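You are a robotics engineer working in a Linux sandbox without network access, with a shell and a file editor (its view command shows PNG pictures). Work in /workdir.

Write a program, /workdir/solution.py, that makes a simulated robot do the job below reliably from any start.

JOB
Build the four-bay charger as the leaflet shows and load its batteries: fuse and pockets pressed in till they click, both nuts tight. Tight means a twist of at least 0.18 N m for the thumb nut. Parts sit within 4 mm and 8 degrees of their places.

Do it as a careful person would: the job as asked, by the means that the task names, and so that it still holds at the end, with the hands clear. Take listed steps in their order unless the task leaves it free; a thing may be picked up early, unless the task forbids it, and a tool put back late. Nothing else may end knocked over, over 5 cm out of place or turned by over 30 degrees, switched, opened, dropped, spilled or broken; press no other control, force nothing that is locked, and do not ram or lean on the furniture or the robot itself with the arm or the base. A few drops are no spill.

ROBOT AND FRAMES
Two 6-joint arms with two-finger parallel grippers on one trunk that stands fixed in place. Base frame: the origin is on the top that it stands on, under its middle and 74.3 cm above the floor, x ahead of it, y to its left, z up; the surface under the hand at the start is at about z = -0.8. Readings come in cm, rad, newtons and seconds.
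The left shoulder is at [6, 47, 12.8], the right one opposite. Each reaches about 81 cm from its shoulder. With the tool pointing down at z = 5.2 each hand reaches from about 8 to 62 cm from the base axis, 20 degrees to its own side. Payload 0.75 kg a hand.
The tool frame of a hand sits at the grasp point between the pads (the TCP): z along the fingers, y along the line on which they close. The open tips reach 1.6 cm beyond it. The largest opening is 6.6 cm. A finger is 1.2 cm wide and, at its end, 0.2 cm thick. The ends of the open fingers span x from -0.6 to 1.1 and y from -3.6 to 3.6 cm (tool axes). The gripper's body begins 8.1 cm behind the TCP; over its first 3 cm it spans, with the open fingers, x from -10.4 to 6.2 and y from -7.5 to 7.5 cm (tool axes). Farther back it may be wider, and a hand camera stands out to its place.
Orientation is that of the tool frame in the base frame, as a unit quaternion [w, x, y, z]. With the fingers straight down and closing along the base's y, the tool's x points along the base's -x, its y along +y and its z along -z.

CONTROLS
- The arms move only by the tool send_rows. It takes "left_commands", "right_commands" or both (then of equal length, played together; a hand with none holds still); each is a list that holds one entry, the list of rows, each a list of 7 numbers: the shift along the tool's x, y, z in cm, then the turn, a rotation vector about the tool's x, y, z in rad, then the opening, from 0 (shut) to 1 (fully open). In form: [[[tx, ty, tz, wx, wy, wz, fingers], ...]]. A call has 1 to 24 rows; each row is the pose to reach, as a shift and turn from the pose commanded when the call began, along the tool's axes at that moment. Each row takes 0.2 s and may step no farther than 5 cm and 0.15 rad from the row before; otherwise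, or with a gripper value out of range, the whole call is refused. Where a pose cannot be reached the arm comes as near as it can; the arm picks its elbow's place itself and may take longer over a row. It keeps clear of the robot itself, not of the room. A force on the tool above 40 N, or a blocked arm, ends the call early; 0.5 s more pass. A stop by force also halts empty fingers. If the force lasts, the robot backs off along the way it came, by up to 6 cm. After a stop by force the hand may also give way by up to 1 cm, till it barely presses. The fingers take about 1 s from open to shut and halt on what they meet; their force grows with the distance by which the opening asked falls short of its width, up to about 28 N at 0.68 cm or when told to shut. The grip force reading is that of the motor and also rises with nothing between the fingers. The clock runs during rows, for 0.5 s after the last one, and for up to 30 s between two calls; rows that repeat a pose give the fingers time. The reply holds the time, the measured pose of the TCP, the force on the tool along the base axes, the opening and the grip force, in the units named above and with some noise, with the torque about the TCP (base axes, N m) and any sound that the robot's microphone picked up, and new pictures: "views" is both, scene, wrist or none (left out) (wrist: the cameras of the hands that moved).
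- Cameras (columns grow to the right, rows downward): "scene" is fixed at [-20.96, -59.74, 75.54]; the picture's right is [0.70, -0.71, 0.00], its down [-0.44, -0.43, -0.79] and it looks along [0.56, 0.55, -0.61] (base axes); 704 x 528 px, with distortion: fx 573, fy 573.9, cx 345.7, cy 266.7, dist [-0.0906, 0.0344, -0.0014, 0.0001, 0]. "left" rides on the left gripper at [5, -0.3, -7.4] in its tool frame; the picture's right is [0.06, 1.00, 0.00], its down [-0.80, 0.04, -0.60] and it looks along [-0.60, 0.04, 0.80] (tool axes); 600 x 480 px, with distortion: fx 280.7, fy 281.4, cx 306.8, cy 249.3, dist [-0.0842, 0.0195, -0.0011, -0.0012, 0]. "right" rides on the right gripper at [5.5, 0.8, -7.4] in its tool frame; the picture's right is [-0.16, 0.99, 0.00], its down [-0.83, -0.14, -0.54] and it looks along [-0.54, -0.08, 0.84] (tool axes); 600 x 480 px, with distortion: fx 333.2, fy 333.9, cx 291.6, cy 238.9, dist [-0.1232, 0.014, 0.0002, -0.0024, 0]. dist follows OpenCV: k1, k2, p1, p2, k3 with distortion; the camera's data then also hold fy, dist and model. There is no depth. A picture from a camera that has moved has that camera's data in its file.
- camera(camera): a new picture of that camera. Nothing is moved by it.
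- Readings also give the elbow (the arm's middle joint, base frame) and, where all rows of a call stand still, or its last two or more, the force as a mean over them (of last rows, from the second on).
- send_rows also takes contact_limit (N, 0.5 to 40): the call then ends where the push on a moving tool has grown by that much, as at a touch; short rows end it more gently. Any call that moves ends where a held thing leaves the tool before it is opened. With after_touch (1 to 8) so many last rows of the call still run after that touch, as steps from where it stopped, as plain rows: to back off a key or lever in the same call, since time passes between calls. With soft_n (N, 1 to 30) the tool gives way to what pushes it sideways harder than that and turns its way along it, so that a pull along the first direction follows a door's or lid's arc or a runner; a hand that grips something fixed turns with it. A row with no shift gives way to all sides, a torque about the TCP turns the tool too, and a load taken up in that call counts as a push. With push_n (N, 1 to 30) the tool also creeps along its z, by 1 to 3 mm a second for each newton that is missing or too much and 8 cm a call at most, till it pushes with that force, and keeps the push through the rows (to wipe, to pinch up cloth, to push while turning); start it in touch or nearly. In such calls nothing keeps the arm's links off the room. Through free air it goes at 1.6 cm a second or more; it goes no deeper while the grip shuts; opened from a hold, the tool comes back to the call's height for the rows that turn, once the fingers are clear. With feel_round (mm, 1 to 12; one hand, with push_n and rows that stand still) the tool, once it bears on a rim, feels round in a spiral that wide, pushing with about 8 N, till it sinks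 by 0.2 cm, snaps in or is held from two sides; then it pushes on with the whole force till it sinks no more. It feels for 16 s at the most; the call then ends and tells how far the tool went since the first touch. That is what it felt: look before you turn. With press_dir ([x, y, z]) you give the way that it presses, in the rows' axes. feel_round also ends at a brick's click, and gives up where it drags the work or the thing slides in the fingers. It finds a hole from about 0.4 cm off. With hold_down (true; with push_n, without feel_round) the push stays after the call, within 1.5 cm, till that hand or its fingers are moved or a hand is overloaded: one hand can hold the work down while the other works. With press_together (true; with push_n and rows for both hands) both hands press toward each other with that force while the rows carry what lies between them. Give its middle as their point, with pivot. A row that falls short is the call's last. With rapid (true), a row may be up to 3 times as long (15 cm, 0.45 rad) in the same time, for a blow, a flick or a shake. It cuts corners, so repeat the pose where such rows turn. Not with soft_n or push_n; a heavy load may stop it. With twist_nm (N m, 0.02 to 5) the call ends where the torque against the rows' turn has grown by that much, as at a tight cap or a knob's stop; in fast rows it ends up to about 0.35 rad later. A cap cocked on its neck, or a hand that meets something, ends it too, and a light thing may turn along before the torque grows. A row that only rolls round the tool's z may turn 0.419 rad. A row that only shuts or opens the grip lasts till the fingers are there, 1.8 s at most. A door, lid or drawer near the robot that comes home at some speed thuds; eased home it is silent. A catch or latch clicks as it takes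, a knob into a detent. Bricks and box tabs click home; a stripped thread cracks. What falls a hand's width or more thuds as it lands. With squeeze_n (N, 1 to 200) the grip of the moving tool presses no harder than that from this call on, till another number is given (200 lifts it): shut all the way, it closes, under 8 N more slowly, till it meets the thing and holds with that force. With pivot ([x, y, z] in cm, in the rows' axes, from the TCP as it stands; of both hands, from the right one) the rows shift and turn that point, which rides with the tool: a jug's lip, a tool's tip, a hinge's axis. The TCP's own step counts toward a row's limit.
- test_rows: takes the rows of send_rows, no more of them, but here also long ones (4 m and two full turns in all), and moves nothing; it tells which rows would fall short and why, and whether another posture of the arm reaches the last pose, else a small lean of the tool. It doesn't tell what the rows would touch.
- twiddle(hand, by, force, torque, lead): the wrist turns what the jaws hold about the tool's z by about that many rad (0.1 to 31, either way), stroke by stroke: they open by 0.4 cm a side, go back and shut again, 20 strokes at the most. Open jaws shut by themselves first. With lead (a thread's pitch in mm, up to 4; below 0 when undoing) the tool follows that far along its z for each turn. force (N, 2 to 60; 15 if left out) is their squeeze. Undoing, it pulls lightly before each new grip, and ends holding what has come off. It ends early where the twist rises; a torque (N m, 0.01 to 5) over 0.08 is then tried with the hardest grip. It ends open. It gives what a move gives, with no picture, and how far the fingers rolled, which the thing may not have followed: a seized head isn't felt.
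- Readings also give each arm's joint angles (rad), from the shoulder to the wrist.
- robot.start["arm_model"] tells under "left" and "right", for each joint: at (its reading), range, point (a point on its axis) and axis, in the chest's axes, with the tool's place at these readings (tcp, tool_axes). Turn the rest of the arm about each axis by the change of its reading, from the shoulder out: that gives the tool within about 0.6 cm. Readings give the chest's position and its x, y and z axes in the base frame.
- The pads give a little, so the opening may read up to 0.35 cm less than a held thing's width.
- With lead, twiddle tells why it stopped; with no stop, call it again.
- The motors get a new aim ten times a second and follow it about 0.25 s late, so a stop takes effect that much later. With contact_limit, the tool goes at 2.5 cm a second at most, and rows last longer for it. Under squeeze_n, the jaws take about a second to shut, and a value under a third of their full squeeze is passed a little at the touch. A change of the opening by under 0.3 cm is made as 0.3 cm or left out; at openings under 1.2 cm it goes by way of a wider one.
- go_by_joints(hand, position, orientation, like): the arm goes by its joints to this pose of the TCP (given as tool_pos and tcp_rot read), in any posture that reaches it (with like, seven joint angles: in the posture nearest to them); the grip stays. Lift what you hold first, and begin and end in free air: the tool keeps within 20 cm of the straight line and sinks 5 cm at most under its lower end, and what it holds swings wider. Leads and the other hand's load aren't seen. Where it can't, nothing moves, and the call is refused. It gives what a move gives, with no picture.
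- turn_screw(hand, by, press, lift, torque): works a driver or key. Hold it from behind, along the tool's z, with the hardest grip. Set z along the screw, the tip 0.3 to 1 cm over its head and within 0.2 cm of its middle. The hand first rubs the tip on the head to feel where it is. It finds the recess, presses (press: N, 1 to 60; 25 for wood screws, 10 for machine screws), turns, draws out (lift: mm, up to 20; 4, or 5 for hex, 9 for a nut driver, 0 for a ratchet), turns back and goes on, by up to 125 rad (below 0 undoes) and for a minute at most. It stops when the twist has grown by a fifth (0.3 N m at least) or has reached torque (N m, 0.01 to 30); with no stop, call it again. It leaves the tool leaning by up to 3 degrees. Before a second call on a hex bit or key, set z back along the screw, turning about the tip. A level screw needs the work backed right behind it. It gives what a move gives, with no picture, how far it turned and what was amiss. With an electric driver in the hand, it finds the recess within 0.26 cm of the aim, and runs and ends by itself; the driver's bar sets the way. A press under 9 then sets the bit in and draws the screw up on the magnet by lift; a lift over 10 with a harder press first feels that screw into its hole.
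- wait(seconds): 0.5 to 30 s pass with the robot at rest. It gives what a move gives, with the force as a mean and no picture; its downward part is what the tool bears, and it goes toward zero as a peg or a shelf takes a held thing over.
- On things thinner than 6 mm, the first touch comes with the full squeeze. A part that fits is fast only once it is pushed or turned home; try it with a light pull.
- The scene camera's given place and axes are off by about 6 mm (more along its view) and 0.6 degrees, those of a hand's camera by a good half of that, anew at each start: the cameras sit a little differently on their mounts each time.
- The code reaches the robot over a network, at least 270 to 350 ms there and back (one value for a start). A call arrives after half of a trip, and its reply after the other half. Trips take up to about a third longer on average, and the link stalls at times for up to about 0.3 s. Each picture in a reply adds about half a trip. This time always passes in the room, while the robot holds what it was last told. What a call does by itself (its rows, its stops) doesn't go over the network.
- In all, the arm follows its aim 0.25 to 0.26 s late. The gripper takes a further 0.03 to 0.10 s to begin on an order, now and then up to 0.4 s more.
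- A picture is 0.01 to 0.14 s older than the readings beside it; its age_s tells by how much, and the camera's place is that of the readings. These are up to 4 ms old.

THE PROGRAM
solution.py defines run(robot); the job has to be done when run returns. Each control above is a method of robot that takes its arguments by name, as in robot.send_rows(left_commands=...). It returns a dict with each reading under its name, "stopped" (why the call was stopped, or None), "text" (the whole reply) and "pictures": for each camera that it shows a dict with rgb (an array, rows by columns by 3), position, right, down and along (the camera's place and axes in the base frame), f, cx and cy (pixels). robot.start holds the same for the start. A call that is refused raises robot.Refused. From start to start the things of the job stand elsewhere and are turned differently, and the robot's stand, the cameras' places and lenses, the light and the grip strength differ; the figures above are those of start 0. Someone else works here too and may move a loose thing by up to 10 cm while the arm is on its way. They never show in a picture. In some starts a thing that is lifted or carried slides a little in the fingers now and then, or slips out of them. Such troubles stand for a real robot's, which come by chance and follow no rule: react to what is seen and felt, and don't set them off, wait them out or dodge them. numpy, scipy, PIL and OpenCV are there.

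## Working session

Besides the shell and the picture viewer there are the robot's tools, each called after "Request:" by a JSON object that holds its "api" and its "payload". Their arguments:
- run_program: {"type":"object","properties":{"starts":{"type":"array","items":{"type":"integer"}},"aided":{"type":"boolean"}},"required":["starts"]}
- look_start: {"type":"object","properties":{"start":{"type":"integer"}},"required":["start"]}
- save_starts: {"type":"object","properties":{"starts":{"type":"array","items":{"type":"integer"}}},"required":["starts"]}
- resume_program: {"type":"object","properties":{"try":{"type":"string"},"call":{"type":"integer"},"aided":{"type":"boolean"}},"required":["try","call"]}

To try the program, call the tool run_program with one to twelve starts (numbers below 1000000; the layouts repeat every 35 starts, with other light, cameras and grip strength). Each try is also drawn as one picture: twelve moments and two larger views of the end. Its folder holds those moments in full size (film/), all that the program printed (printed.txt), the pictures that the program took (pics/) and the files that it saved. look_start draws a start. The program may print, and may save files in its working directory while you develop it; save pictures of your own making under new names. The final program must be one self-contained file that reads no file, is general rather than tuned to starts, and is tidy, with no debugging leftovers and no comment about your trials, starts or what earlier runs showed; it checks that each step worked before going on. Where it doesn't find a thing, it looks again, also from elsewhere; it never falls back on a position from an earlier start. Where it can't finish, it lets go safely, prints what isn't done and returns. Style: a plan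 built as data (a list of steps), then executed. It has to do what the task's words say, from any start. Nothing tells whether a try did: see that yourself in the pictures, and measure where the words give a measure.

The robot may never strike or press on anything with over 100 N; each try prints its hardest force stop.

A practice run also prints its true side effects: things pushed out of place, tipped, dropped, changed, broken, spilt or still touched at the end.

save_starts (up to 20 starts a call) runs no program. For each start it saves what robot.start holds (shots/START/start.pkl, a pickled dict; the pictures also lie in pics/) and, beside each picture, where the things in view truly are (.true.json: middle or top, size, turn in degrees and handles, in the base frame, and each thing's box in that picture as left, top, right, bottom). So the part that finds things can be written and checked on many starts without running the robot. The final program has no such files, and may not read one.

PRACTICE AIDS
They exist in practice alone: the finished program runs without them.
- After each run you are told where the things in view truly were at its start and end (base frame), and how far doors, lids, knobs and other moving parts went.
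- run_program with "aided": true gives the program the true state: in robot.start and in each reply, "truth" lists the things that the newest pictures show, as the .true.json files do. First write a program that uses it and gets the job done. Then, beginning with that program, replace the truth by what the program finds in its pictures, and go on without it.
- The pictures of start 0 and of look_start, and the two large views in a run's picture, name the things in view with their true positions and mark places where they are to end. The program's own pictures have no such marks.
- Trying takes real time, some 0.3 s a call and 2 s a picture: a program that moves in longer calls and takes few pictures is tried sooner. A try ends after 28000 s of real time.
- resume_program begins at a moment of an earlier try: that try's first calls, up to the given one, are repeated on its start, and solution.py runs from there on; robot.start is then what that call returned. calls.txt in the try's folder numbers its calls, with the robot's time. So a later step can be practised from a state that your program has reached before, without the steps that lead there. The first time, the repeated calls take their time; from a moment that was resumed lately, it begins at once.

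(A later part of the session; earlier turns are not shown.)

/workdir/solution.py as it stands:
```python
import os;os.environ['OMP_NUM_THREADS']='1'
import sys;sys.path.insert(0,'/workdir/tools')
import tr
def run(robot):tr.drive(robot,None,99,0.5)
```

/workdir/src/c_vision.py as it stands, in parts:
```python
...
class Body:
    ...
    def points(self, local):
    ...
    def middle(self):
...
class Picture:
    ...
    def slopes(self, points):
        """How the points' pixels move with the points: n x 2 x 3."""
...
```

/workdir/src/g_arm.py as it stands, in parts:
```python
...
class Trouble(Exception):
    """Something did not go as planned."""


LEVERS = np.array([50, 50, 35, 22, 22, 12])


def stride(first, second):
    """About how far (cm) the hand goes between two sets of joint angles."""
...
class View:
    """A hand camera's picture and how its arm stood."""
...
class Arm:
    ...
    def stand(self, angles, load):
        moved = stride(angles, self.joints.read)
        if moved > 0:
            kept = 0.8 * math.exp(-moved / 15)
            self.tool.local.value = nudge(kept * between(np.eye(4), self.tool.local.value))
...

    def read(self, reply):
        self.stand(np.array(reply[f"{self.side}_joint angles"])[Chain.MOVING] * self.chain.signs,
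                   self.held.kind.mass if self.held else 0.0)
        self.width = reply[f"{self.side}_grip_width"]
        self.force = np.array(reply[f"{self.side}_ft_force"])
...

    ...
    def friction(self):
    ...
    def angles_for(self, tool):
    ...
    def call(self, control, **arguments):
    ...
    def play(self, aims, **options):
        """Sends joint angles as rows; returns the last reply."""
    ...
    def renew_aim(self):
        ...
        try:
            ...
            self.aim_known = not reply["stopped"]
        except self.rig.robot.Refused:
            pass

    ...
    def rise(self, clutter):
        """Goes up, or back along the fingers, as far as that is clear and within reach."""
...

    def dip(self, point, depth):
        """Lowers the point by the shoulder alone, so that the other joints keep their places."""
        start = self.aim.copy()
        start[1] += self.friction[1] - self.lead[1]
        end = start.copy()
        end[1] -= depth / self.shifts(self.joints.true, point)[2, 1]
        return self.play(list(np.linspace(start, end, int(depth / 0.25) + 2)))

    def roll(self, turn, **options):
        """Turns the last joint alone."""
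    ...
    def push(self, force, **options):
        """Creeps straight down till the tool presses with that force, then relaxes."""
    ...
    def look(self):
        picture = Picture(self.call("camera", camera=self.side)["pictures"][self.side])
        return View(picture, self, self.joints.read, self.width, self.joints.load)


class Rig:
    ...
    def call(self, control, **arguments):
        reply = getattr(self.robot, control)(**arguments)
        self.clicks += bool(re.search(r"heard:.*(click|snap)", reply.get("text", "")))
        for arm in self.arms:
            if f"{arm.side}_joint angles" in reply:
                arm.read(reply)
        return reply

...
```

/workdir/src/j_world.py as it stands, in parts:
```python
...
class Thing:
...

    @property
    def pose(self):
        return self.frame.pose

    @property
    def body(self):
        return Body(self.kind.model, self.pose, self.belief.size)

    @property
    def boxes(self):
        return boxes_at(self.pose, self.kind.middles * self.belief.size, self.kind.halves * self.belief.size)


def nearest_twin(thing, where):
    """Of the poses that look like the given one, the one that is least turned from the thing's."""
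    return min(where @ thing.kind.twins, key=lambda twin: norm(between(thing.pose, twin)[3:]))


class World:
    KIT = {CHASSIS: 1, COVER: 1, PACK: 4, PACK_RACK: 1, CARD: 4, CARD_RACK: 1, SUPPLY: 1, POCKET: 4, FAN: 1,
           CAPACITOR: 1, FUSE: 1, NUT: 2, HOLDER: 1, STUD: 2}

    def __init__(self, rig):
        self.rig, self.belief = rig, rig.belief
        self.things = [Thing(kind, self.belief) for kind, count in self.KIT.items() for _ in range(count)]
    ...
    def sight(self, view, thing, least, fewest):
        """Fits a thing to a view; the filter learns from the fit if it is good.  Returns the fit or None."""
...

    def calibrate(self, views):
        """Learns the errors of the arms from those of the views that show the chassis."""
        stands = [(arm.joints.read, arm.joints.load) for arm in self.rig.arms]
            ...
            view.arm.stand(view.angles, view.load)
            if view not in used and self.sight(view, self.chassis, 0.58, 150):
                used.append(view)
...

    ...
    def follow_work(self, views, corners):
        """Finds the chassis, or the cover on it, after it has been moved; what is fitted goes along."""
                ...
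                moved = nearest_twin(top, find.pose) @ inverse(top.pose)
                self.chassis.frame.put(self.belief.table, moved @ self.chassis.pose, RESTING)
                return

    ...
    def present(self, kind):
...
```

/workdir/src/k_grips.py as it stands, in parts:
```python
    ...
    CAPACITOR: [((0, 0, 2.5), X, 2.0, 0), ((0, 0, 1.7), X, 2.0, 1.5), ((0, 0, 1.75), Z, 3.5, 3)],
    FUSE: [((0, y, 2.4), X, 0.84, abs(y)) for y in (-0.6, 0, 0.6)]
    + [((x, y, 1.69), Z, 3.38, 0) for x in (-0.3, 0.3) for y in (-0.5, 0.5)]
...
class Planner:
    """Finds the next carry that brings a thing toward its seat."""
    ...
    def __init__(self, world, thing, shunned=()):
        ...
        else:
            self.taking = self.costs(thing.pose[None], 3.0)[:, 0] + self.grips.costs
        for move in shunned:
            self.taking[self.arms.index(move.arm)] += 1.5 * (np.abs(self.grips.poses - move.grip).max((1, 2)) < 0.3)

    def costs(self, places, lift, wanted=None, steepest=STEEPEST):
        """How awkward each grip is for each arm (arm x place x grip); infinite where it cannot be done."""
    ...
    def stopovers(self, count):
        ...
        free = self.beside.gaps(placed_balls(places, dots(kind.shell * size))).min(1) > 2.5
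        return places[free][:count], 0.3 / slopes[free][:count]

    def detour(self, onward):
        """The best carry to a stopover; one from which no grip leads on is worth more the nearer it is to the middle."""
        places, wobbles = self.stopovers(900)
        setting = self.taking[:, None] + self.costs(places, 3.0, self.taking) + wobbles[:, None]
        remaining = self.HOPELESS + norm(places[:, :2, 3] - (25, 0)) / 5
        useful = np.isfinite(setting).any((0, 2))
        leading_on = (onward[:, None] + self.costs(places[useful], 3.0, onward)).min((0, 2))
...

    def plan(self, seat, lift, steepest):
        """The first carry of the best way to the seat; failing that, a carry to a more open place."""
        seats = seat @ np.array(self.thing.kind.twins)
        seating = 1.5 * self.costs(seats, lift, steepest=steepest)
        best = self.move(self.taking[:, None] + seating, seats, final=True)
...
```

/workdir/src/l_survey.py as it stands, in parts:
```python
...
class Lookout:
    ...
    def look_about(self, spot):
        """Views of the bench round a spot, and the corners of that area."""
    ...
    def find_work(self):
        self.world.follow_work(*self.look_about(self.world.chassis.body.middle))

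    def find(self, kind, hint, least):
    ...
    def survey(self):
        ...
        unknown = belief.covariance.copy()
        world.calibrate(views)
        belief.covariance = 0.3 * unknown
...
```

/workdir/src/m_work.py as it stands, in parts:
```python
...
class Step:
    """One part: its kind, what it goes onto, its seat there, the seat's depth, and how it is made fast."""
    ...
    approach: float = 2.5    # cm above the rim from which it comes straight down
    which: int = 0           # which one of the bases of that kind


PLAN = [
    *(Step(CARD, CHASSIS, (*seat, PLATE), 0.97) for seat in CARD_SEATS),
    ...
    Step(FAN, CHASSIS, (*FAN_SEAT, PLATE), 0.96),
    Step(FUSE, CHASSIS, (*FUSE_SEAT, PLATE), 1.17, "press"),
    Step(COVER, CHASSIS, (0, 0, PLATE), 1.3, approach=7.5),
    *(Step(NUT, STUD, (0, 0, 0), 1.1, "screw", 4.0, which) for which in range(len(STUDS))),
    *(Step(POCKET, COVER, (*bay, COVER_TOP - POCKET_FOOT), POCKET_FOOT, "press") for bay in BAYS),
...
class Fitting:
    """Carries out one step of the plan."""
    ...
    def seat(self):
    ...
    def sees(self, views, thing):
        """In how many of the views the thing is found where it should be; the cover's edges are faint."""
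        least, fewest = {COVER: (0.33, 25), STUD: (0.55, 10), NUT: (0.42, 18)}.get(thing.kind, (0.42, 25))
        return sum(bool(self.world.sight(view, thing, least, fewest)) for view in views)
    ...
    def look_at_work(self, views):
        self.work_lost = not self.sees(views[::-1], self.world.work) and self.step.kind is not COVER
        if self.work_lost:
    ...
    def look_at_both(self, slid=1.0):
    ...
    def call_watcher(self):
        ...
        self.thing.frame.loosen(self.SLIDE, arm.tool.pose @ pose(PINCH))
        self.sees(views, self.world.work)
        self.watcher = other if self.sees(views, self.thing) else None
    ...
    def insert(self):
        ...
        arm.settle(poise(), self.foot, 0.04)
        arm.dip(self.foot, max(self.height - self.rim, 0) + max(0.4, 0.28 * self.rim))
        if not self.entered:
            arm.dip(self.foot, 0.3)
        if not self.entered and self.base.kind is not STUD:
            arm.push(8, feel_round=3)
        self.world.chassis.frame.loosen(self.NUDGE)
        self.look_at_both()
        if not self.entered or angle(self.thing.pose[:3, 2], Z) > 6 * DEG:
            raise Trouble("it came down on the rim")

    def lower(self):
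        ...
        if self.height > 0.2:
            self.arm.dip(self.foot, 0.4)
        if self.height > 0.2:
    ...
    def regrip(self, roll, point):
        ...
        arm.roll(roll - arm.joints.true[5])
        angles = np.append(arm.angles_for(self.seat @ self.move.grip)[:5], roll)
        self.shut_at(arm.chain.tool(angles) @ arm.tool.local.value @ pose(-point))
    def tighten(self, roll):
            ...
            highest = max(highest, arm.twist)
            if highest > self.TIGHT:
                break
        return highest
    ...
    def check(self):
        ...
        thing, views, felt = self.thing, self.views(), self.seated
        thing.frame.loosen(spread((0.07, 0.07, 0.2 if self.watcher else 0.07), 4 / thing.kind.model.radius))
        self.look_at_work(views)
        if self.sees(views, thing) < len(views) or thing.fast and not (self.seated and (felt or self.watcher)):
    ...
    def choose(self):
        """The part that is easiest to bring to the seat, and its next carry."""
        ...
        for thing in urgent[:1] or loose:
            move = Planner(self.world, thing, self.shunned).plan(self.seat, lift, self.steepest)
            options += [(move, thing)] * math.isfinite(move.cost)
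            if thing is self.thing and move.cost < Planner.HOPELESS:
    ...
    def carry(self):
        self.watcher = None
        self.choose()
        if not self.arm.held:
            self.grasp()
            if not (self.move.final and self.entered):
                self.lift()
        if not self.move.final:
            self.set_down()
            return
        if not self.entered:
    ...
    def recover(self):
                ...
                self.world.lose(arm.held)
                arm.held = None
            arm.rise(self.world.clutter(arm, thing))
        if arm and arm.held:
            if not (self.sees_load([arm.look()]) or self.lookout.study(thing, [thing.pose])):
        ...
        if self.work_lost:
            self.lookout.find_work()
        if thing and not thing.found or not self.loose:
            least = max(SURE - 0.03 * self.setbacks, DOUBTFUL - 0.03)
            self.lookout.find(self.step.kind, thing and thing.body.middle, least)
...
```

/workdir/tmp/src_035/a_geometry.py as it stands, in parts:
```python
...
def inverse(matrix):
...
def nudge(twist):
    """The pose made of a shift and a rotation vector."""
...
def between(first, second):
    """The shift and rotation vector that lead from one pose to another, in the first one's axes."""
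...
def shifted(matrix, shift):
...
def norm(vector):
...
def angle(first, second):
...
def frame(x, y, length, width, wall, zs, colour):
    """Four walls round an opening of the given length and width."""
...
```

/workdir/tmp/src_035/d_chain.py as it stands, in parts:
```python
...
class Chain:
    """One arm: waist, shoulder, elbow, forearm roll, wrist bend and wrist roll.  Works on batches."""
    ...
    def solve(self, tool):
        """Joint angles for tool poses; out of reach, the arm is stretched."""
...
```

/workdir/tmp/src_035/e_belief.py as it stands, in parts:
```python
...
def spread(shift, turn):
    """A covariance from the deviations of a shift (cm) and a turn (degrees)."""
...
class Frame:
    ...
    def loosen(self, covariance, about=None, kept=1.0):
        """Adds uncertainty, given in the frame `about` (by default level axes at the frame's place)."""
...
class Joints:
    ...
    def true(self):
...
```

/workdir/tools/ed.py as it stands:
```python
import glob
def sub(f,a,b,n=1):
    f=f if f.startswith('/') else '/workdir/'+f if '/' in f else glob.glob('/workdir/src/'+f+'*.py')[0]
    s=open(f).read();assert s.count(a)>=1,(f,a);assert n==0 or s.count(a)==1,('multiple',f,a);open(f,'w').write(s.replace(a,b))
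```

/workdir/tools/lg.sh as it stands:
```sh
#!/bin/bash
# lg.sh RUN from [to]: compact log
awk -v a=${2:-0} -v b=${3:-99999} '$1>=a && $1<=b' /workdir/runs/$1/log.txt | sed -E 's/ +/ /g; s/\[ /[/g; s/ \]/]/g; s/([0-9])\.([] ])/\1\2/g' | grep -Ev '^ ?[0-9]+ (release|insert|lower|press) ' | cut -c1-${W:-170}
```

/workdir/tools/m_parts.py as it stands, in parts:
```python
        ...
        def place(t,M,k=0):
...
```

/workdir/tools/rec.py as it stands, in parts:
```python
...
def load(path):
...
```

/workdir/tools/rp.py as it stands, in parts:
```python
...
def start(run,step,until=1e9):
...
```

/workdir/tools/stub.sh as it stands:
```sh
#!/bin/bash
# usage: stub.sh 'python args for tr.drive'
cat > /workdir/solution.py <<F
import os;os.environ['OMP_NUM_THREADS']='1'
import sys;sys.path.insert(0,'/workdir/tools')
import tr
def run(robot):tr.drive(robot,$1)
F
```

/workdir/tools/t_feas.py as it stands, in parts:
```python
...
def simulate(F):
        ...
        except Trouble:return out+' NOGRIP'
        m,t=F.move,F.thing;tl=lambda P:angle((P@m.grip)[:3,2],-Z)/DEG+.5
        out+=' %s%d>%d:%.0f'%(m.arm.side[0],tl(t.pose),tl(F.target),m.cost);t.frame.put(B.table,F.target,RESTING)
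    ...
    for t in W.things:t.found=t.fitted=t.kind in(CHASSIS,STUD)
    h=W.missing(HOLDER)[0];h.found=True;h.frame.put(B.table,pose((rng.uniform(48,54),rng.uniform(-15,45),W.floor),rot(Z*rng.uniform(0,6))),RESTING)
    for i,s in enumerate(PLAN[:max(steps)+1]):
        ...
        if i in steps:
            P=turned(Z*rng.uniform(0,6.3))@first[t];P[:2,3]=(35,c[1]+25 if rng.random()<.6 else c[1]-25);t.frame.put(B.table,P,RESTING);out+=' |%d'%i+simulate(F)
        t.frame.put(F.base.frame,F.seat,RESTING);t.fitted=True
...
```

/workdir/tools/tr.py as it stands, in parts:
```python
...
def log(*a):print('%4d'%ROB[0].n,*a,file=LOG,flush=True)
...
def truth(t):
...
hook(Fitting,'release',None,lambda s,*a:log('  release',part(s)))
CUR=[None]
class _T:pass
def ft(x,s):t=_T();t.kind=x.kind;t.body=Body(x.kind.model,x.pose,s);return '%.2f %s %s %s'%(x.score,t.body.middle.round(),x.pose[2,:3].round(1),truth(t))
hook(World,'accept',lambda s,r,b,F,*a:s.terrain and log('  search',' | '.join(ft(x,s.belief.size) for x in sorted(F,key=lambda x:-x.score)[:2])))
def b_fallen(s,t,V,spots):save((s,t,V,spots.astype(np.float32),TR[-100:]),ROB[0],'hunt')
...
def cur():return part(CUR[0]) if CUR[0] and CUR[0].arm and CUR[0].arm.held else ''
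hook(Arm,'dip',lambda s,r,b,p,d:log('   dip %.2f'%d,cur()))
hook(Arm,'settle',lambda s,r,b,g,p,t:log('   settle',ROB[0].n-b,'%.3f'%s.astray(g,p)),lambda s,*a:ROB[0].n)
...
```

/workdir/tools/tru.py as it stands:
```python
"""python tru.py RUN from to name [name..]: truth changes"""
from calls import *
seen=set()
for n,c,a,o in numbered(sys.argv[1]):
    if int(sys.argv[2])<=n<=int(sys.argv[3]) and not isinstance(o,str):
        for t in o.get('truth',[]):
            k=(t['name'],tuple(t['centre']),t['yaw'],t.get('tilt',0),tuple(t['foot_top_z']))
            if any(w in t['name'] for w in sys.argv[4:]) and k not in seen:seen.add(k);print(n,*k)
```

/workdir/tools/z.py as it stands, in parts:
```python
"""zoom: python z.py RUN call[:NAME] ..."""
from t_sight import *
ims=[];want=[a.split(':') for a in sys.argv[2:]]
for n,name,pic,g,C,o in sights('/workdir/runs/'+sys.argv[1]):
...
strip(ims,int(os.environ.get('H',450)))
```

```bash
cd /workdir/tools && export OMP_NUM_THREADS=1 && python tru.py 036_start6 757 765 thumb cover | grep -v '(2[0-5]\.., [0-9]\.'; python z.py 036_start6 759:NUT 763:NUT; for r in 035_start1 035_start2 035_start3 035_start4 036_start5 036_start6 036_start8; do echo $r; W=90 ./lg.sh $r | awk '/STEP 9/{p=1} /STEP 11/{p=0} p&&/dip.*F\[|rim|tighten/' | head -12; done
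```

```text
757 charger cover (20.0, 23.6, 3.8) 26.0 0 (0.0, 7.6)
757 thumb nut (28.0, 27.2, 11.0) 41.0 1 (10.2, 11.9)
757 thumb nut (33.5, 12.4, 0.0) 12.0 0 (-0.8, 0.8)
758 thumb nut (28.0, 27.3, 8.2) 41.0 1 (7.4, 9.0)
760 thumb nut (28.0, 27.2, 8.2) 41.0 1 (7.4, 9.0)
761 thumb nut (27.9, 27.3, 7.1) 41.0 1 (6.3, 8.0)
762 thumb nut (27.9, 27.3, 7.1) 41.0 4 (6.2, 8.0)
763 charger cover (20.0, 23.6, 3.8) 25.0 0 (0.0, 7.6)
763 thumb nut (27.8, 27.3, 6.7) 41.0 5 (5.8, 7.6)
764 charger cover (20.7, 24.1, 6.4) 27.0 17 (-0.3, 13.0)
764 thumb nut (27.4, 27.5, 11.8) 43.0 17 (10.6, 13.1)
765 charger cover (22.2, 24.7, 3.8) 26.0 0 (0.0, 7.6)
765 thumb nut (27.8, 27.3, 12.8) 44.0 18 (11.6, 14.1)
759 NUT 0.63 s0.4 [-0.24  0.07  0.35 -0.19  0.2  -0.14] col 0.27 | 0.64 [-0.09 -0.01  0.02 -0.11  0.3   0.11]
763 NUT 0.63 s1.0 [ 0.93 -0.35  0.49 -1.37 -2.79  0.13] col 0.21 | 0.64 [ 0.07  0.01  0.02  0.08 -0.48 -0.06]
035_start1
 451 dip 0.22 [-0.4 -0.3 1.3 -0.1 0.2 0.1] F[0 -1 15] w2.38
 479 dip 1.29 [0.1 -0.2 5.9 -0.3 0.7 -0.1] F[0 1 2] w2.38
 552 tighten 0.37 
 572 dip 0.20 [-3.4 1.5 1 0.2 0.2 0.1] F[1 -2 23] w2.42
 608 dip 1.37 [-1.3 -1 14.3 0.3 0.4 -0.1] F[0 0 2] w2.42
 609 dip 0.30 [-0.7 -0.9 11.8 0.1 0.2 -0.1] F[-3 -4 2] w2.42
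 676 tighten 0.34 
035_start2
 437 dip 1.13 [0.3 0.5 11.9 0.3 1.2 0.2] F[2 -1 7] w2.11
 438 dip 0.30 [0.8 0.7 12 0.4 1.1 0.2] F[-2 3 7] w2.11
 442 !! The nut: it came down on the rim.
 450 dip 0.28 [0.6 -0.5 0.9 0.1 -0 0] F[-1 2 17] w2.11
 469 dip 1.51 [0.5 -0.6 11.6 -1.5 -0.8 0] F[-2 3 8] w2.11
 470 dip 0.30 [0.8 -0.4 11.2 -1.6 -0.7 0] F[0 2 12] w2.11
 569 dip 0.26 [-1.1 -0.2 1.6 -0.2 0.3 -0.1] F[-1 -5 7] w2.11
 606 dip 1.45 [0.2 0.4 11.8 0.6 -0.9 0.3] F[0 1 11] w2.08
 607 dip 0.30 [0.2 0.4 11.8 0.6 -0.9 0.3] F[-1 5 12] w2.08
 678 tighten 0.34 
035_start3
 438 dip 1.54 [-0.2 0.6 13.6 0 -0.1 0.1] F[-1 2 0] w2.46
 439 dip 0.30 [-0.1 -0.4 9.9 -0.3 0.3 -0] F[-3 2 0] w2.46
 511 tighten 0.36 
035_start4
036_start5
036_start6
 761 dip 1.47 [-0.4 0.6 11.2 0.1 0.2 0.1] F[-5 3 10] w2.21
 762 dip 0.30 [-0.2 0.1 10 -0.4 0 0.1] F[-2 4 15] w2.21
 763 !! The nut: it came down on the rim.
 772 dip 0.24 [1.3 0.4 1.3 -0.1 -0.1 -0.3] F[-1 -2 15] w2.21
 816 dip 1.52 [1 -0.4 8.4 -0.4 -0.4 0.2] F[-1 1 0] w2.21
 891 tighten 0.31 
 938 dip 0.10 [1.1 -0 -0.7 0.2 -0.3 0.3] F[1 1 2] w2.24
1033 dip 1.50 [-0.3 -0.4 8.5 -0.5 0.1 -0] F[-2 4 9] w2.21
1108 tighten 0.30 
036_start8
 702 dip 1.09 [-0.6 -0.2 8.9 -0.1 0.1 -0.2] F[0 -2 2] w2.14
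 703 dip 0.30 [-0.6 -0.1 6.8 -0.1 0.3 -0.2] F[0 -1 1] w2.14
 799 tighten 0.30 
 833 dip 2.07 [0.6 0.6 8.2 0.1 0.4 0.1] F[-2 -7 0] w2.14
 920 tighten 0.15 
```

View /workdir/tmp/a.png

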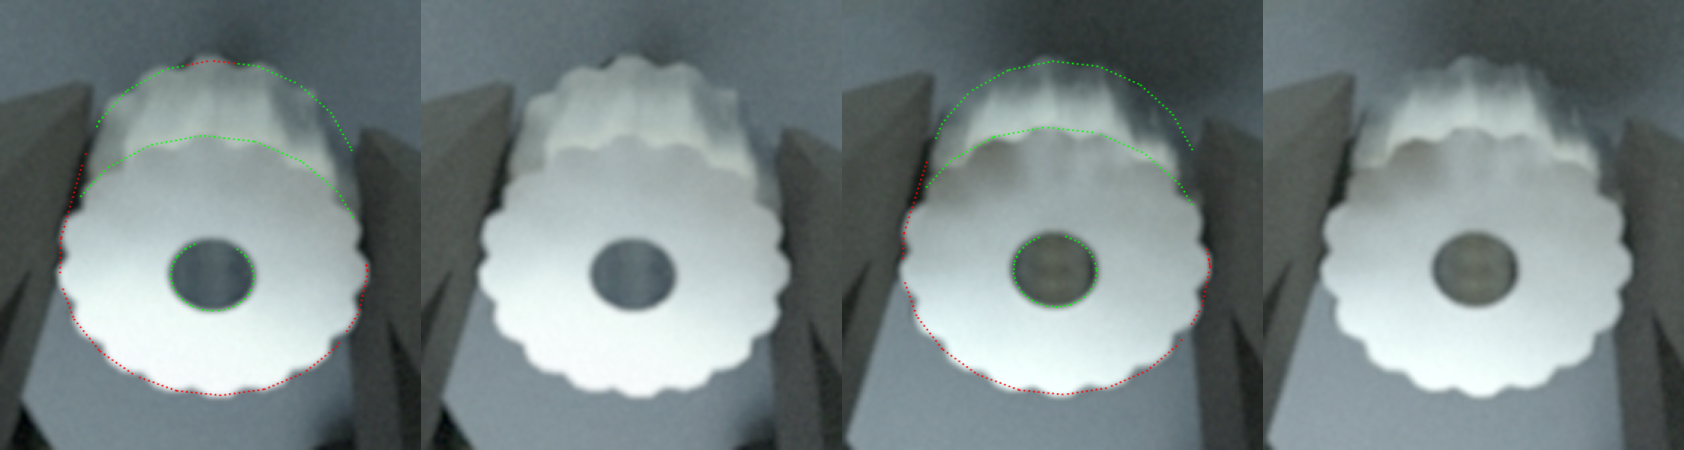

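```bash
cd /workdir/tools && export OMP_NUM_THREADS=1 && W=150 ./lg.sh 035_start2 | awk '($1>=436&&$1<=442)||($1>=469&&$1<=478)||($1>=606&&$1<=616)' | grep -v cover; python tru.py 035_start2 436 476 thumb | awk '$6+0>6 && $6+0<7.6'; python tru.py 035_start2 605 616 thumb | awk '$6+0>6 && $6+0<7.6'; grep -h 'since the first touch' ../runs/03[56]*/log.txt | cut -c1-150 | awk '{$1="";print}' | sed 's/.*touch://' | tr '\n' ';'; grep -n "read_pose" ../src/*.py
```

```text
 436 sight r nut ok 0.70 n54 s0.6 [-0.2 -0 0.1 -0 -0.6 0] T[-3 -1 -2] t1
 436 sight l nut ok 0.59 n250 s1.8 [-0.7 0 -0.1 0.2 1.9 0.2] T[-3 0 -3] t1
 436 settle 0 0.039
 437 dip 1.13 [0.3 0.5 11.9 0.3 1.2 0.2] F[2 -1 7] w2.11
 438 dip 0.30 [0.8 0.7 12 0.4 1.1 0.2] F[-2 3 7] w2.11
 439 >> send_rows the left tool went since the first touch: [-0.05, -0.04, -0.23]
 440 push (8,) {'feel_round': 3} [1.5 0.2 9.9 0.4 0.7 0.2] F[1 -1 1] w2.11
 442 sight r nut ok 0.63 n52 s1.3 [-1.2 -0 1.8 -0.1 1.6 -0] T[-4 0 -4] t5
 442 sight l nut ok 0.59 n254 s2.4 [-0.6 0 0.4 -0 4.1 -0.2] T[-3 0 -3] t5
 442 !! The nut: it came down on the rim.
 469 dip 1.51 [0.5 -0.6 11.6 -1.5 -0.8 0] F[-2 3 8] w2.11
 470 dip 0.30 [0.8 -0.4 11.2 -1.6 -0.7 0] F[0 2 12] w2.11
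 471 >> send_rows the left tool went since the first touch: [0.62, -0.1, -0.54]
 472 push (8,) {'feel_round': 3} [1.6 6.5 6.1 -1.5 -0.3 0.3] F[2 0 1] w2.11
 474 sight r nut ok 0.60 n38 s1.7 [-0 -1.1 2.2 -4.3 0 0] T[-3 0 -4] t28
 474 sight l nut FAIL 0.35 n264 s2.7 [0 0 0 0 0 0] T[-3 0 -4] t28
 606 dip 1.45 [0.2 0.4 11.8 0.6 -0.9 0.3] F[0 1 11] w2.08
 607 dip 0.30 [0.2 0.4 11.8 0.6 -0.9 0.3] F[-1 5 12] w2.08
 608 >> send_rows the left tool went since the first touch: [-0.19, 0.03, -0.86] / stopped in row 6 (left hand): it sank and bears again, or is held f
 609 push (8,) {'feel_round': 3} [-0.8 -1.7 3.1 -0.1 -0.1 -0.2] F[-1 1 -2] w2.11
 610 sight l nut ok 0.66 n255 s0.5 [-0.2 -0.1 0.5 -0.5 1.1 -0.1] T[-2 -1 -4] t0
 615 roll 3.0 tw 0.02 [-3 2 2] 2.11 [1 -3.1 1.2 0.3 0.1 86] 
469 thumb nut (30.7, 5.6, 7.5) 109.0 3 (6.7, 8.4)
470 thumb nut (30.7, 5.6, 7.5) 109.0 3 (6.7, 8.3)
471 thumb nut (31.2, 5.5, 7.3) 106.0 28 (6.0, 8.6)
472 thumb nut (31.3, 5.5, 7.3) 106.0 28 (5.9, 8.6)
475 thumb nut (32.1, 5.4, 6.7) 91.0 90 (5.3, 8.2)
476 thumb nut (31.5, 6.3, 6.7) 149.0 90 (5.3, 8.1)
608 thumb nut (30.7, 6.7, 6.8) -13.0 0 (6.0, 7.5)
609 thumb nut (30.7, 6.7, 6.8) -13.0 0 (6.0, 7.6)
614 thumb nut (30.7, 6.7, 6.8) -15.0 0 (6.0, 7.5)
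615 thumb nut (30.7, 6.7, 6.7) 173.0 0 (6.0, 7.5)
616 thumb nut (30.7, 6.7, 6.7) 172.0 0 (6.0, 7.5)
 [-0.03, 0.01, -0.16]; [-0.05, -0.04, -0.23]; [0.62, -0.1, -0.54]; [-0.19, 0.03, -0.86] / stopped in row 6 (left hand): it sank and bears again, or is hel; [0.02, 0.62, -0.08]; [-0.01, -0.27, -0.01]; [0.01, -0.23, -0.02]; [0.02, -0.38, -0.01]; [-0.01, -0.3, -0.02]; [0.07, -0.51, -0.01]; [0.0, -0.04, -0.66] / stopped in row 6 (left hand): it sank and bears again, or is held; [0.0, 0.14, -0.48]; [-0.03, 0.08, -0.05]; [-0.09, 0.39, -0.07]; [-0.11, 0.15, 0.06]; [-0.07, 0.28, 0.01]; [-0.03, -0.15, -0.01]; [-0.09, 0.22, 0.01]; [0.19, -0.19, -0.01]; [0.09, 0.19, 0.01];../src/c_vision.py:54:        self.read_pose = pose(data["position"], left @ right)
../src/c_vision.py:55:        self.up, self.white = self.read_pose[2, :3], np.array(TABLE, float)
../src/g_arm.py:68:        self.mount = inverse(self.chain.tool(self.joints.read)) @ self.lens.read_pose
```

```bash
cd /workdir/tools && export OMP_NUM_THREADS=1; python - <<'E'
import glob,json,collections
C=collections.defaultdict(collections.Counter)
for n in range(20):
    S=set()
    for f in glob.glob('/workdir/shots/%d/pics/*.true.json'%n):
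        T=json.load(open(f));T=T if isinstance(T,list) else T.get('things',T)
        for t in T:S.add((t['name'],tuple(t['centre']),t.get('tilt',0)))
    for a,b,c in S:C[a][c]+=1
print({k:dict(v) for k,v in C.items() if any(w in k for w in('thumb','card','fan','capac','supply','pocket','pack','fuse','cover'))})
from rp import *
L,k,R=start('036_start6',0);D=[]
for n,c,a,o in R.L:
    if isinstance(o,str):continue
    if c=='camera':
        arm=L.rig.arms[a['camera']=='right'];d=o['pictures'][arm.side];U,_,V=np.linalg.svd(np.array([d['right'],d['down'],d['along']]).T)
        q=arm.chain.solve(pose(d['position'],U@V)@inverse(arm.mount));D.append([n,*1e3*(q-arm.joints.read)])
    else:
        for arm in L.rig.arms:
            if arm.side+'_joint angles' in o:arm.read(o)
D=np.array(D);print(len(D),np.median(D[:,1:],0).round(2),np.percentile(np.abs(D[:,1:]),[50,90,98],axis=0).round(2));print(D[np.abs(D[:,1:4]).max(1)>2.5].round(1)[:12],(np.abs(D[:,1:4]).max(1)>1.4).sum())
E
```

```text
{'circuit card': {0: 80}, 'cooling fan': {0: 20}, 'training pack': {0: 79}, 'thumb nut': {0: 38}, 'capacitor': {0: 20}, 'charger cover': {0: 20}, 'power supply': {0: 20}, 'fuse': {90: 20}, 'battery pocket': {90: 3}}
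400 [-0.13  0.76 -1.36  0.42  1.73 -0.8 ] [[ 0.76  1.23  1.65  1.3   2.37  1.49]
 [ 1.95  3.19  4.42  3.95  5.19  3.69]
 [ 2.73  5.92 10.27  6.47  8.07  6.83]]
[[ 4.   0.6  2.3 -2.8 -0.3  2.7 -3.4]
 [12.   1.2 -2.7  1.1  0.3 -2.4  0.8]
 [15.  -4.8  1.2  0.3  2.4  2.7 -3.1]
 [17.  -1.6  3.2 -0.4  2.   2.4 -2.3]
 [21.  -0.5  3.1 -4.8  0.1  4.7  2. ]
 [23.   0.3  4.7 -8.9 -0.2  7.2  2.6]
 [26.  -1.5  0.6 -3.5  1.   3.  -2.4]
 [28.  -1.   1.5 -2.6  1.6  3.2 -1.9]
 [42.  -2.3 -2.2  3.4  2.4 -2.1 -4.4]
 [44.  -4.6 -0.3  0.8  7.6 -1.3 -4.5]
 [50.  -0.8  3.7 -3.2  2.9  1.9 -3.2]
 [54.  -0.2  3.2 -2.   3.3  1.2 -2.4]] 319
```

```bash
cd /workdir/tools && export OMP_NUM_THREADS=1 && python - <<'E'
from rp import *
L,k,R=start('036_start6',0);D=[];E=[];last={}
def cam(d):
    U,_,V=np.linalg.svd(np.array([d['right'],d['down'],d['along']]).T);return pose(d['position'],U@V)
def tool(o,s):return pose(o[s+'_tool_pos'],Rotation.from_quat(np.roll(o[s+'_tcp_rot'],-1)).as_matrix())
for n,c,a,o in R.L:
    if isinstance(o,str):continue
    if c=='camera':
        if a['camera']!='left':continue
        arm=L.rig.arms[0];d=o['pictures']['left'];C=cam(d);T=tool(last,'left');K=arm.chain.tool(arm.joints.read)
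        D.append([n,*between(T@arm.mount,C),*between(K@arm.mount,C),*between(K,T)])
    elif 'left_joint angles' in o:last=o;L.rig.arms[0].read(o)
print({k:v for k,v in d.items() if k not in('rgb',)},list(o)[:30])
D=np.array(D);D[:,1:]*=[10,10,10,1e3,1e3,1e3]*3;M=np.median(D[:,1:],0);print(M.round(2).reshape(3,6));A=np.abs(D[:,1:]-M)
for p in(50,90,98):print(p,np.percentile(A,p,axis=0).round(2))
print(D[norm(A[:,:3])>1][:,:4].round(1))
E
```

```text
{'position': array([11.93, 25.6 , 23.64]), 'right': array([ 0.55, -0.83,  0.07]), 'down': array([-0.84, -0.55,  0.05]), 'along': array([-0.01, -0.09, -1.  ]), 'f': 343.0, 'cx': 290.1, 'cy': 238.0, 'fy': 343.5, 'dist': array([-0.13,  0.03,  0.  ,  0.  ,  0.  ]), 'model': 'radial', 'age_s': 0.032} ['stopped', 'text', 'time', 'left_tool_pos', 'left_tcp_rot', 'left_ft_force', 'left_wrist_torque', 'left_grip_width', 'left_grasp_force', 'left_joint angles', 'left_elbow', 'right_tool_pos', 'right_tcp_rot', 'right_ft_force', 'right_wrist_torque', 'right_grip_width', 'right_grasp_force', 'right_joint angles', 'right_elbow', "right joints allow a turn about the tool's z of", 'chest position', 'chest axes', 'stops so far', 'truth', 'pictures']
[[ 0.11  0.05 -0.2   0.25 -0.64 -0.42]
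 [ 0.09  0.04 -0.09 -0.56 -0.37 -0.95]
 [-0.1   0.01  0.04 -0.07 -0.75 -0.85]]
50 [0.14 0.14 0.13 1.41 1.17 0.93 0.18 0.22 0.24 1.17 1.16 0.86 0.17 0.18 0.19 0.75 0.74 0.77]
90 [0.34 0.42 0.42 2.77 3.04 2.53 0.45 0.56 0.62 2.85 2.88 2.64 0.47 0.49 0.51 1.82 1.82 1.74]
98 [0.63 0.82 0.79 4.13 4.14 4.75 0.69 0.88 1.03 4.4  4.13 4.63 0.63 0.62 0.72 2.85 2.41 2.41]
[[ 181.     0.2   -0.8    0.5]
 [ 320.    -0.5   -0.6   -0.9]
 [ 610.     0.6    1.1   -0.8]
 [ 635.    -0.3   -1.3    0.5]
 [ 763.     0.4   -2.9    2.8]
 [ 765.     0.1    6.   -10. ]
 [ 785.    -0.     0.5   -1.2]
 [1007.     1.1    0.4   -0.1]
 [1035.     0.3   -1.6    1.5]
 [1408.     0.8    1.    -0.3]]
```

```bash
cd /workdir/tools && export OMP_NUM_THREADS=1 && cp -r ../src ../tmp/src_036 && python - <<'E'
from ed import sub
# ---- arm
sub('g_','''    """Something did not go as planned."""

''','''    """Something did not go as planned."""


class Refusal(Trouble):
    """The robot did not take a call."""

''')
sub('g_','''        if moved > 0:
''','''        if moved > 0.05:
''')
sub('g_','''    def read(self, reply):
        self.stand(np.array(reply[f"{self.side}_joint angles"])[Chain.MOVING] * self.chain.signs,
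                   self.held.kind.mass if self.held else 0.0)
''','''    def refined(self, angles, point, place):
        """The joint angles nearest to the given ones at which a point of the tool is at the place read."""
        return angles + np.linalg.pinv(self.shifts(angles, point)) @ (place - carry(self.chain.tool(angles), point))

    def read(self, reply):
        angles = np.array(reply[f"{self.side}_joint angles"])[Chain.MOVING] * self.chain.signs
        load = self.held.kind.mass if self.held else 0.0
        self.stand(self.refined(angles, 0 * X, reply[f"{self.side}_tool_pos"]), load)
''')
sub('g_','except self.rig.robot.Refused:','except Refusal:')
sub('g_','''    def dip(self, point, depth):
        """Lowers the point by the shoulder alone, so that the other joints keep their places."""
        start = self.aim.copy()
        start[1] += self.friction[1] - self.lead[1]
        end = start.copy()
        end[1] -= depth / self.shifts(self.joints.true, point)[2, 1]
        return self.play(list(np.linspace(start, end, int(depth / 0.25) + 2)))
''','''    def dip(self, point, depth, stir=0.0):
        """Lowers the point by the shoulder alone, which keeps it in line; the wrist may stir it round meanwhile."""
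        shifts = self.shifts(self.joints.true, point)
        shares = np.linspace(0, 1, 24 if stir else int(depth / 0.25) + 2)[:, None]
        aims = self.aim + (self.friction[1] - self.lead[1] - shares * depth / shifts[2, 1]) * np.eye(6)[1]
        if stir:
            swings = (stir / norm(shifts[:, 3:5].T) + self.LEAD[3:5]) * 2 * np.sqrt(shares * (1 - shares))
            aims[:, 3:5] += swings * np.cos(8 * math.pi * shares + (0, QUARTER))
        self.play(list(aims))
''')
sub('g_','''        return View(picture, self, self.joints.read''','''        self.stand(self.refined(self.joints.read, self.mount[:3, 3], picture.read_pose[:3, 3]), self.joints.load)
        return View(picture, self, self.joints.read''')
sub('g_','''        reply = getattr(self.robot, control)(**arguments)
''','''        try:
            reply = getattr(self.robot, control)(**arguments)
        except self.robot.Refused as refusal:
            raise Refusal(f"{control} was refused ({refusal})") from refusal
''')
# ---- planner
sub('k_','''    FUSE: [((0, y, 2.4), X, 0.84, abs(y)) for y in (-0.6, 0, 0.6)]''','''    FUSE: [((0, y, 2.4), X, 0.84, 1.6 * y ** 2) for y in (-1.0, -0.6, 0, 0.6, 1.0)]''')
sub('k_','''            self.taking = self.costs(thing.pose[None], 3.0)[:, 0] + self.grips.costs
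''','''            sunk = max(world.floor - thing.body.points(thing.kind.model.corners)[:, 2].min(), 0)
            self.taking = self.costs(shifted(thing.pose, sunk * Z)[None], 3.0)[:, 0] + self.grips.costs
''')
sub('k_','''        """The best carry to a stopover; one from which no grip leads on is worth more the nearer it is to the middle."""
''','''        """The best carry to a stopover; where no grip leads on, it had best stand upright in the middle."""
''')
sub('k_','''        remaining = self.HOPELESS + norm(places[:, :2, 3] - (25, 0)) / 5
''','''        remaining = self.HOPELESS + norm(places[:, :2, 3] - (25, 0)) / 5 + 4 * (1 - places[:, 2, 2])
''')
sub('k_','''    def plan(self, seat, lift, steepest):
        """The first carry of the best way to the seat; failing that, a carry to a more open place."""
        seats = seat @ np.array(self.thing.kind.twins)
''','''    def plan(self, seats, lift, steepest):
        """The first carry of the best way to one of the seats; failing that, a carry to a more open place."""
''')
sub('k_','''        return places[free][:count], 0.3 / slopes[free][:count]''','''        costs = 0.3 / slopes + norm((places - self.thing.pose)[:, :3, 3]) / 80
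        return places[free][:count], costs[free][:count]''')
# ---- world
sub('j_','''    def calibrate(self, views):
        """Learns the errors of the arms from those of the views that show the chassis."""''','''    def calibrate(self, views, least):
        """Learns the errors of the arms and the place of the work from those of the views that show it."""''')
sub('j_','self.sight(view, self.chassis, 0.58, 150)','self.sight(view, self.work, least, 150)')
sub('j_','''                self.chassis.frame.put(self.belief.table, moved @ self.chassis.pose, RESTING)
''','''                slid = nudge(between(self.chassis.pose, moved @ self.chassis.pose) * (1, 1, 0, 0, 0, 1))
                self.chassis.frame.put(self.belief.table, self.chassis.pose @ slid, SHOVED)
''')
sub('j_','''RACKS =''','''SHOVED = spread((0.4, 0.4, 0), (0, 0, 2))             # and the work, after it may have been pushed
RACKS =''')
sub('l_','world.calibrate(views)','world.calibrate(views, 0.58)',0)
sub('l_','''        self.world.follow_work(*self.look_about(self.world.chassis.body.middle))
''','''        world = self.world
        views, corners = self.look_about(world.chassis.body.middle)
        world.chassis.frame.loosen(SHOVED)
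        if len(world.calibrate(views, 0.52)) < 2:
            world.follow_work(views, corners)
            world.calibrate(views, 0.45)
''')
# ---- work
sub('m_','''    which: int = 0           # which one of the bases of that kind
''','''    which: int = 0           # which one of the bases of that kind
    lean: float = 6.0        # degrees by which it may lean in its seat
    stand: "Step" = None     # where it can be stood for a new grip, if it cannot stand on the bench
''')
sub('m_','''    Step(FUSE, CHASSIS, (*FUSE_SEAT, PLATE), 1.17, "press"),''','''    Step(FUSE, CHASSIS, (*FUSE_SEAT, PLATE), 1.17, "press", stand=Step(FUSE, HOLDER, (0, 0, RACK_FLOOR), 1.0, lean=18)),''')
sub('m_','(0, 0, 0), 1.1, "screw", 4.0','(0, 0, 0), 1.3, "screw", 3.8')
sub('m_','''    @property
    def entered(self):
        offset = between(self.seat, self.thing.pose)
        return norm(offset[:2]) < min(0.2 * self.thing.body.radius, 0.6) and -1 < offset[2] < self.rim - 0.17

    @property
    def seated(self):
        offset = between(self.seat, self.thing.pose)
        return norm(offset[:3]) < 0.3 and angle(self.thing.pose[:3, 2], Z) < 6 * DEG
''','''    @property
    def heel(self):
        """How far above the seat the highest point of the thing's underside is."""
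        shell = self.thing.kind.shell
        return self.thing.body.points(shell[shell[:, 2] < 0.01])[:, 2].max() - self.seat[2, 3]

    @property
    def straight(self):
        return angle(self.thing.pose[:3, 2], Z) < self.step.lean * DEG

    @property
    def entered(self):
        offset = between(nearest_twin(self.thing, self.seat), self.thing.pose)
        return (norm(offset[:2]) < min(0.2 * self.thing.body.radius, 0.6) and -1 < offset[2] < self.rim - 0.17
                and norm(offset[3:]) < 30 * DEG)

    @property
    def seated(self):
        return norm(between(self.seat, self.thing.pose)[:3]) < 0.3 and self.straight and self.heel < 0.45

    @property
    def work(self):
        return self.world.work if self.base.fitted else self.base
''')
sub('m_','self.sees(views[::-1], self.world.work)','self.sees(views[::-1], self.work)')
sub('m_','self.sees(views, self.world.work)','self.sees(views, self.work)')
sub('m_','NUT: (0.42, 18)','NUT: (0.42, 12)')
sub('m_','''        arm.dip(self.foot, max(self.height - self.rim, 0) + max(0.4, 0.28 * self.rim))
        if not self.entered:
            arm.dip(self.foot, 0.3)
        if not self.entered and self.base.kind is not STUD:
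            arm.push(8, feel_round=3)
        self.world.chassis.frame.loosen(self.NUDGE)
        self.look_at_both()
        if not self.entered or angle(self.thing.pose[:3, 2], Z) > 6 * DEG:
            raise Trouble("it came down on the rim")
''','''        self.pass_rim()
        self.world.chassis.frame.loosen(self.NUDGE)
        self.look_at_both()
        if not (self.entered and (self.straight or self.heel < self.rim - 0.1)):
            raise Trouble("it came down on the rim")

    def pass_rim(self):
        """Goes down, and stirs where the thing catches.  A nut would tip in the fingers if it were pushed hard."""
        sturdy, before = self.base.kind is not STUD, self.height
        self.arm.dip(self.foot, max(before - self.rim, 0) + sturdy * max(0.4, 0.28 * self.rim))
        for stir in (0.08, 0.13, 0.2):
            if self.height > self.rim - (0.2 if sturdy else 0.35):
                depth, before = np.clip(before - self.height, 0.12, 0.35), self.height
                self.arm.dip(self.foot, depth, stir)
        if sturdy and not self.entered:
            self.arm.push(8, feel_round=3)
''')
sub('m_','self.arm.dip(self.foot, 0.4)','self.arm.dip(self.foot, 0.4, 0.12)')
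sub('m_','''        angles = np.append(arm.angles_for(self.seat''','''        self.world.chassis.frame.loosen(0.5 * self.NUDGE)
        self.sees([arm.look()], self.work)
        angles = np.append(arm.angles_for(self.seat''')
sub('m_','''            if highest > self.TIGHT:
''','''            if highest > self.TIGHT or arm.width < self.move.width - 0.3:
''')
sub('m_','''        thing.frame.loosen(spread((0.07, 0.07, 0.2 if self.watcher else 0.07), 4 / thing.kind.model.radius))
''','''        lean = 0.67 * self.step.lean / thing.kind.model.radius
        thing.frame.loosen(spread((0.07, 0.07, 0.2 if self.watcher else 0.07), lean))
''')
sub('m_','''            move = Planner(self.world, thing, self.shunned).plan(self.seat, lift, self.steepest)
''','''            started = thing is self.thing and self.entered
            seats = nearest_twin(thing, self.seat)[None] if started else self.seat @ thing.kind.twins
            move = Planner(self.world, thing, self.shunned).plan(seats, lift, self.steepest)
''')
sub('m_','''        self.choose()
        if not self.arm.held:
''','''        self.choose()
        stand = self.step.stand
        if self.move.cost > Planner.HOPELESS and stand and self.world.present(stand.base) and not self.arm.held:
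            Fitting(self.lookout, stand).run()
            self.thing.fast = self.thing.fitted = False
            return
        if not self.arm.held:
''')
sub('m_','''                arm.held = None
            arm.rise(''','''                arm.held = None
            self.work_lost |= norm(arm.tool.pose[:3, 3] - self.world.chassis.pose[:3, 3]) < 16
            arm.rise(''')
sub('m_','''            self.lookout.find_work()
''','''            self.lookout.find_work()
            self.work_lost = False
''')
sub('tools/tr.py',"lambda s,r,b,p,d:log('   dip %.2f'%d,cur())","lambda s,r,b,p,d,*a:log('   dip %.2f'%d,*a,cur())")
sub('tools/tr.py',"CUR=[None]\n","CUR=[None]\nhook(Fitting,'choose',None,lambda s:CUR.__setitem__(0,s))\nhook(World,'calibrate',lambda s,r,b,*a:s.terrain and log('  work seen in',len(r),truth(s.work)))\n")
sub('tools/t_feas.py',"        m,t=F.move,F.thing;","""        if F.move.cost>20 and F.step.stand:out+=' ('+simulate(Fitting(L,F.step.stand))+')';continue
        m,t=F.move,F.thing;""")
sub('tools/t_feas.py',"(rng.uniform(48,54),rng.uniform(-15,45),W.floor)","(rng.uniform(36,44),max(c[1]-rng.uniform(19,26),-32),W.floor)")
sub('tools/t_feas.py',"P[:2,3]=(35,","P[:2,3]=(27,")
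E
(python t_feas.py 1 30 7 > ../tmp/f1.txt &  python t_feas.py 3 30 7 > ../tmp/f2.txt; wait); cat ../tmp/f1.txt ../tmp/f2.txt | grep -E '\(|LOOP|NOGRIP|60>' | cut -c1-200; cat ../tmp/f[12].txt | wc -l
```

```text
20 1 -107 5s  |7 ( r2>0:9 r45>45:6) r7>7:3
29 16 41 6s  |7 ( l2>0:10 l45>45:7) l15>15:5
29 -5 97 7s  |7 ( l2>0:11 r45>45:8) r0>0:4
18 -2 180 6s  |7 ( r38>52:12 r45>45:6) r15>15:4
24 15 -170 4s  |7 ( l47>45:7) l22>22:5 l7>7:3
20 13 -81 6s  |7 ( l39>52:10) r0>0:4
30 -10 -39 4s  |7 ( r38>52:12 r45>45:6) r7>7:3
35Traceback (most recent call last):
  File "/workdir/tools/t_feas.py", line 28, in <module>
    P=turned(Z*rng.uniform(0,6.3))@first[t];P[:2,3]=(27,c[1]+25 if rng.random()<.6 else c[1]-25);t.frame.put(B.table,P,RESTING);out+=' |%d'%i+simulate(F)
                                                                                                                                              ~~~~~~~~^^^
  File "/workdir/tools/t_feas.py", line 16, in simulate
    P=Planner(W,t);S=P.costs(F.seat@np.array(t.kind.twins),F.rim+2.5).min(1)
                ^
UnboundLocalError: cannot access local variable 't' where it is not associated with a value
```

```bash
cd /workdir/tools && export OMP_NUM_THREADS=1; sed -i 's/    P=Planner(W,t);S=P.costs/    t=F.thing;P=Planner(W,t);S=P.costs/; s/ LOOP seat %s take %s'"'"'%(a,d(P.taking))/ LOOP seat %s %s take %s %s'"'"'%(F.seat[:2,3].round(),np.isfinite(S).sum(1),t.pose[:2,3].round(),np.isfinite(P.taking).sum(1))/' t_feas.py; (python t_feas.py 4 30 7 > ../tmp/f1.txt &  python t_feas.py 3 30 7 > ../tmp/f2.txt; wait); cat ../tmp/f1.txt ../tmp/f2.txt | grep -E '\(|LOOP|NOGRIP|60>' | cut -c1-200; cat ../tmp/f[12].txt | wc -l
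```

```text
34 8 -84 8s  |7 ( l2>0:28 r37>52:13 r45>45:6) r0>0:4
33 1 86 7s  |7 ( l2>0:10 r45>45:7) r15>15:5
19 -5 -154 7s  |7 ( l38>53:13 r45>45:6) r15>15:4
31 5 -43 7s  |7 ( l2>0:10 r45>45:7) r7>7:4
18 12 179 7s  |7 ( l2>0:10 r45>45:7) r15>15:7
32 -3 -38 7s  |7 ( l8>8:11 r38>52:7) r7>7:3
30 22 -142 6s  |7 ( l2>0:10 l45>45:7) l15>15:4
20 17 -75 6s  |7 ( l2>0:10 r45>45:7) r7>7:4
30 -10 -39 5s  |7 ( r38>52:12 r45>45:6) r7>7:3
32 11 66 17s  |7 ( l39>52:8) ( r0>0:3) ( r0>0:3) ( r0>0:3) LOOP seat [38. 16.] [96  0] take [ 43. -11.] [ 25 156]
31 16 -161 7s  |7 ( l32>60:8) l15>15:4
18 6 -106 6s  |7 ( l47>45:8) r15>15:5
34 18 88 5s  |7 ( l2>0:10 l45>45:7) l22>22:5 l0>0:3
19 8 -117 5s  |7 ( l2>0:11 r45>45:7) r0>0:4
31 4 -170 7s  |7 ( l38>52:13 r38>52:7) r0>0:4
24 13 -152 4s  |7 ( l47>45:8) r15>15:7
30 -14 112 4s  |7 ( r2>0:10 r45>45:7) r0>0:3
22 7 -120 5s  |7 ( r39>52:7) r7>7:4
60
```

```bash
cd /workdir/tools && export OMP_NUM_THREADS=1 && python - <<'E'
from rp import *
import traceback
for run,step in(('036_start8',0),('036_start8',10),('036_start6',9)):
    L,k,R=start(run,step);F=Fitting(L,PLAN[k])
    try:F.run();print('ok',R.n,F.heel)
    except AssertionError as e:print('diverged',e,[x.name for x in traceback.extract_tb(sys.exc_info()[2])][2:6])
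a=F.arm;got=[];a.play=lambda x,**k:got.append(np.array(x));a.dip(PINCH,.3,.13);print(((got[0]-a.aim)*1e3).round(1)[:,[1,3,4]].T)
E
./stub.sh "None,99"
```

```text
diverged (118, 'camera', 'send_rows') ['carry', 'insert', 'pass_rim', 'dip']
The nut: the fingers did not get hold of it.
diverged (813, 'camera', 'send_rows') ['recover', 'find', 'look_about', 'tour']
The nut: the left arm was held up on its way (None).
diverged (727, 'send_rows', 'camera') ['recover', 'look', 'call', 'call']
[[23.7 24.  24.4 24.7 25.  25.4 25.7 26.  26.3 26.7 27.  27.3 27.7 28.  28.3 28.7 29.  29.3 29.6 30.  30.3 30.6 31.  31.3]
 [ 0.   1.8 -3.1 -6.3 -2.4  5.3  8.   1.8 -7.  -8.4 -0.6  8.1  8.1 -0.6 -8.4 -7.   1.8  8.   5.3 -2.4 -6.3 -3.1  1.8  0. ]
 [ 0.  -3.4 -4.3  0.9  6.7  5.7 -2.2 -8.5 -5.6  3.7  9.3  4.9 -4.9 -9.3 -3.7  5.6  8.5  2.2 -5.7 -6.7 -0.9  4.3  3.4  0. ]]
```

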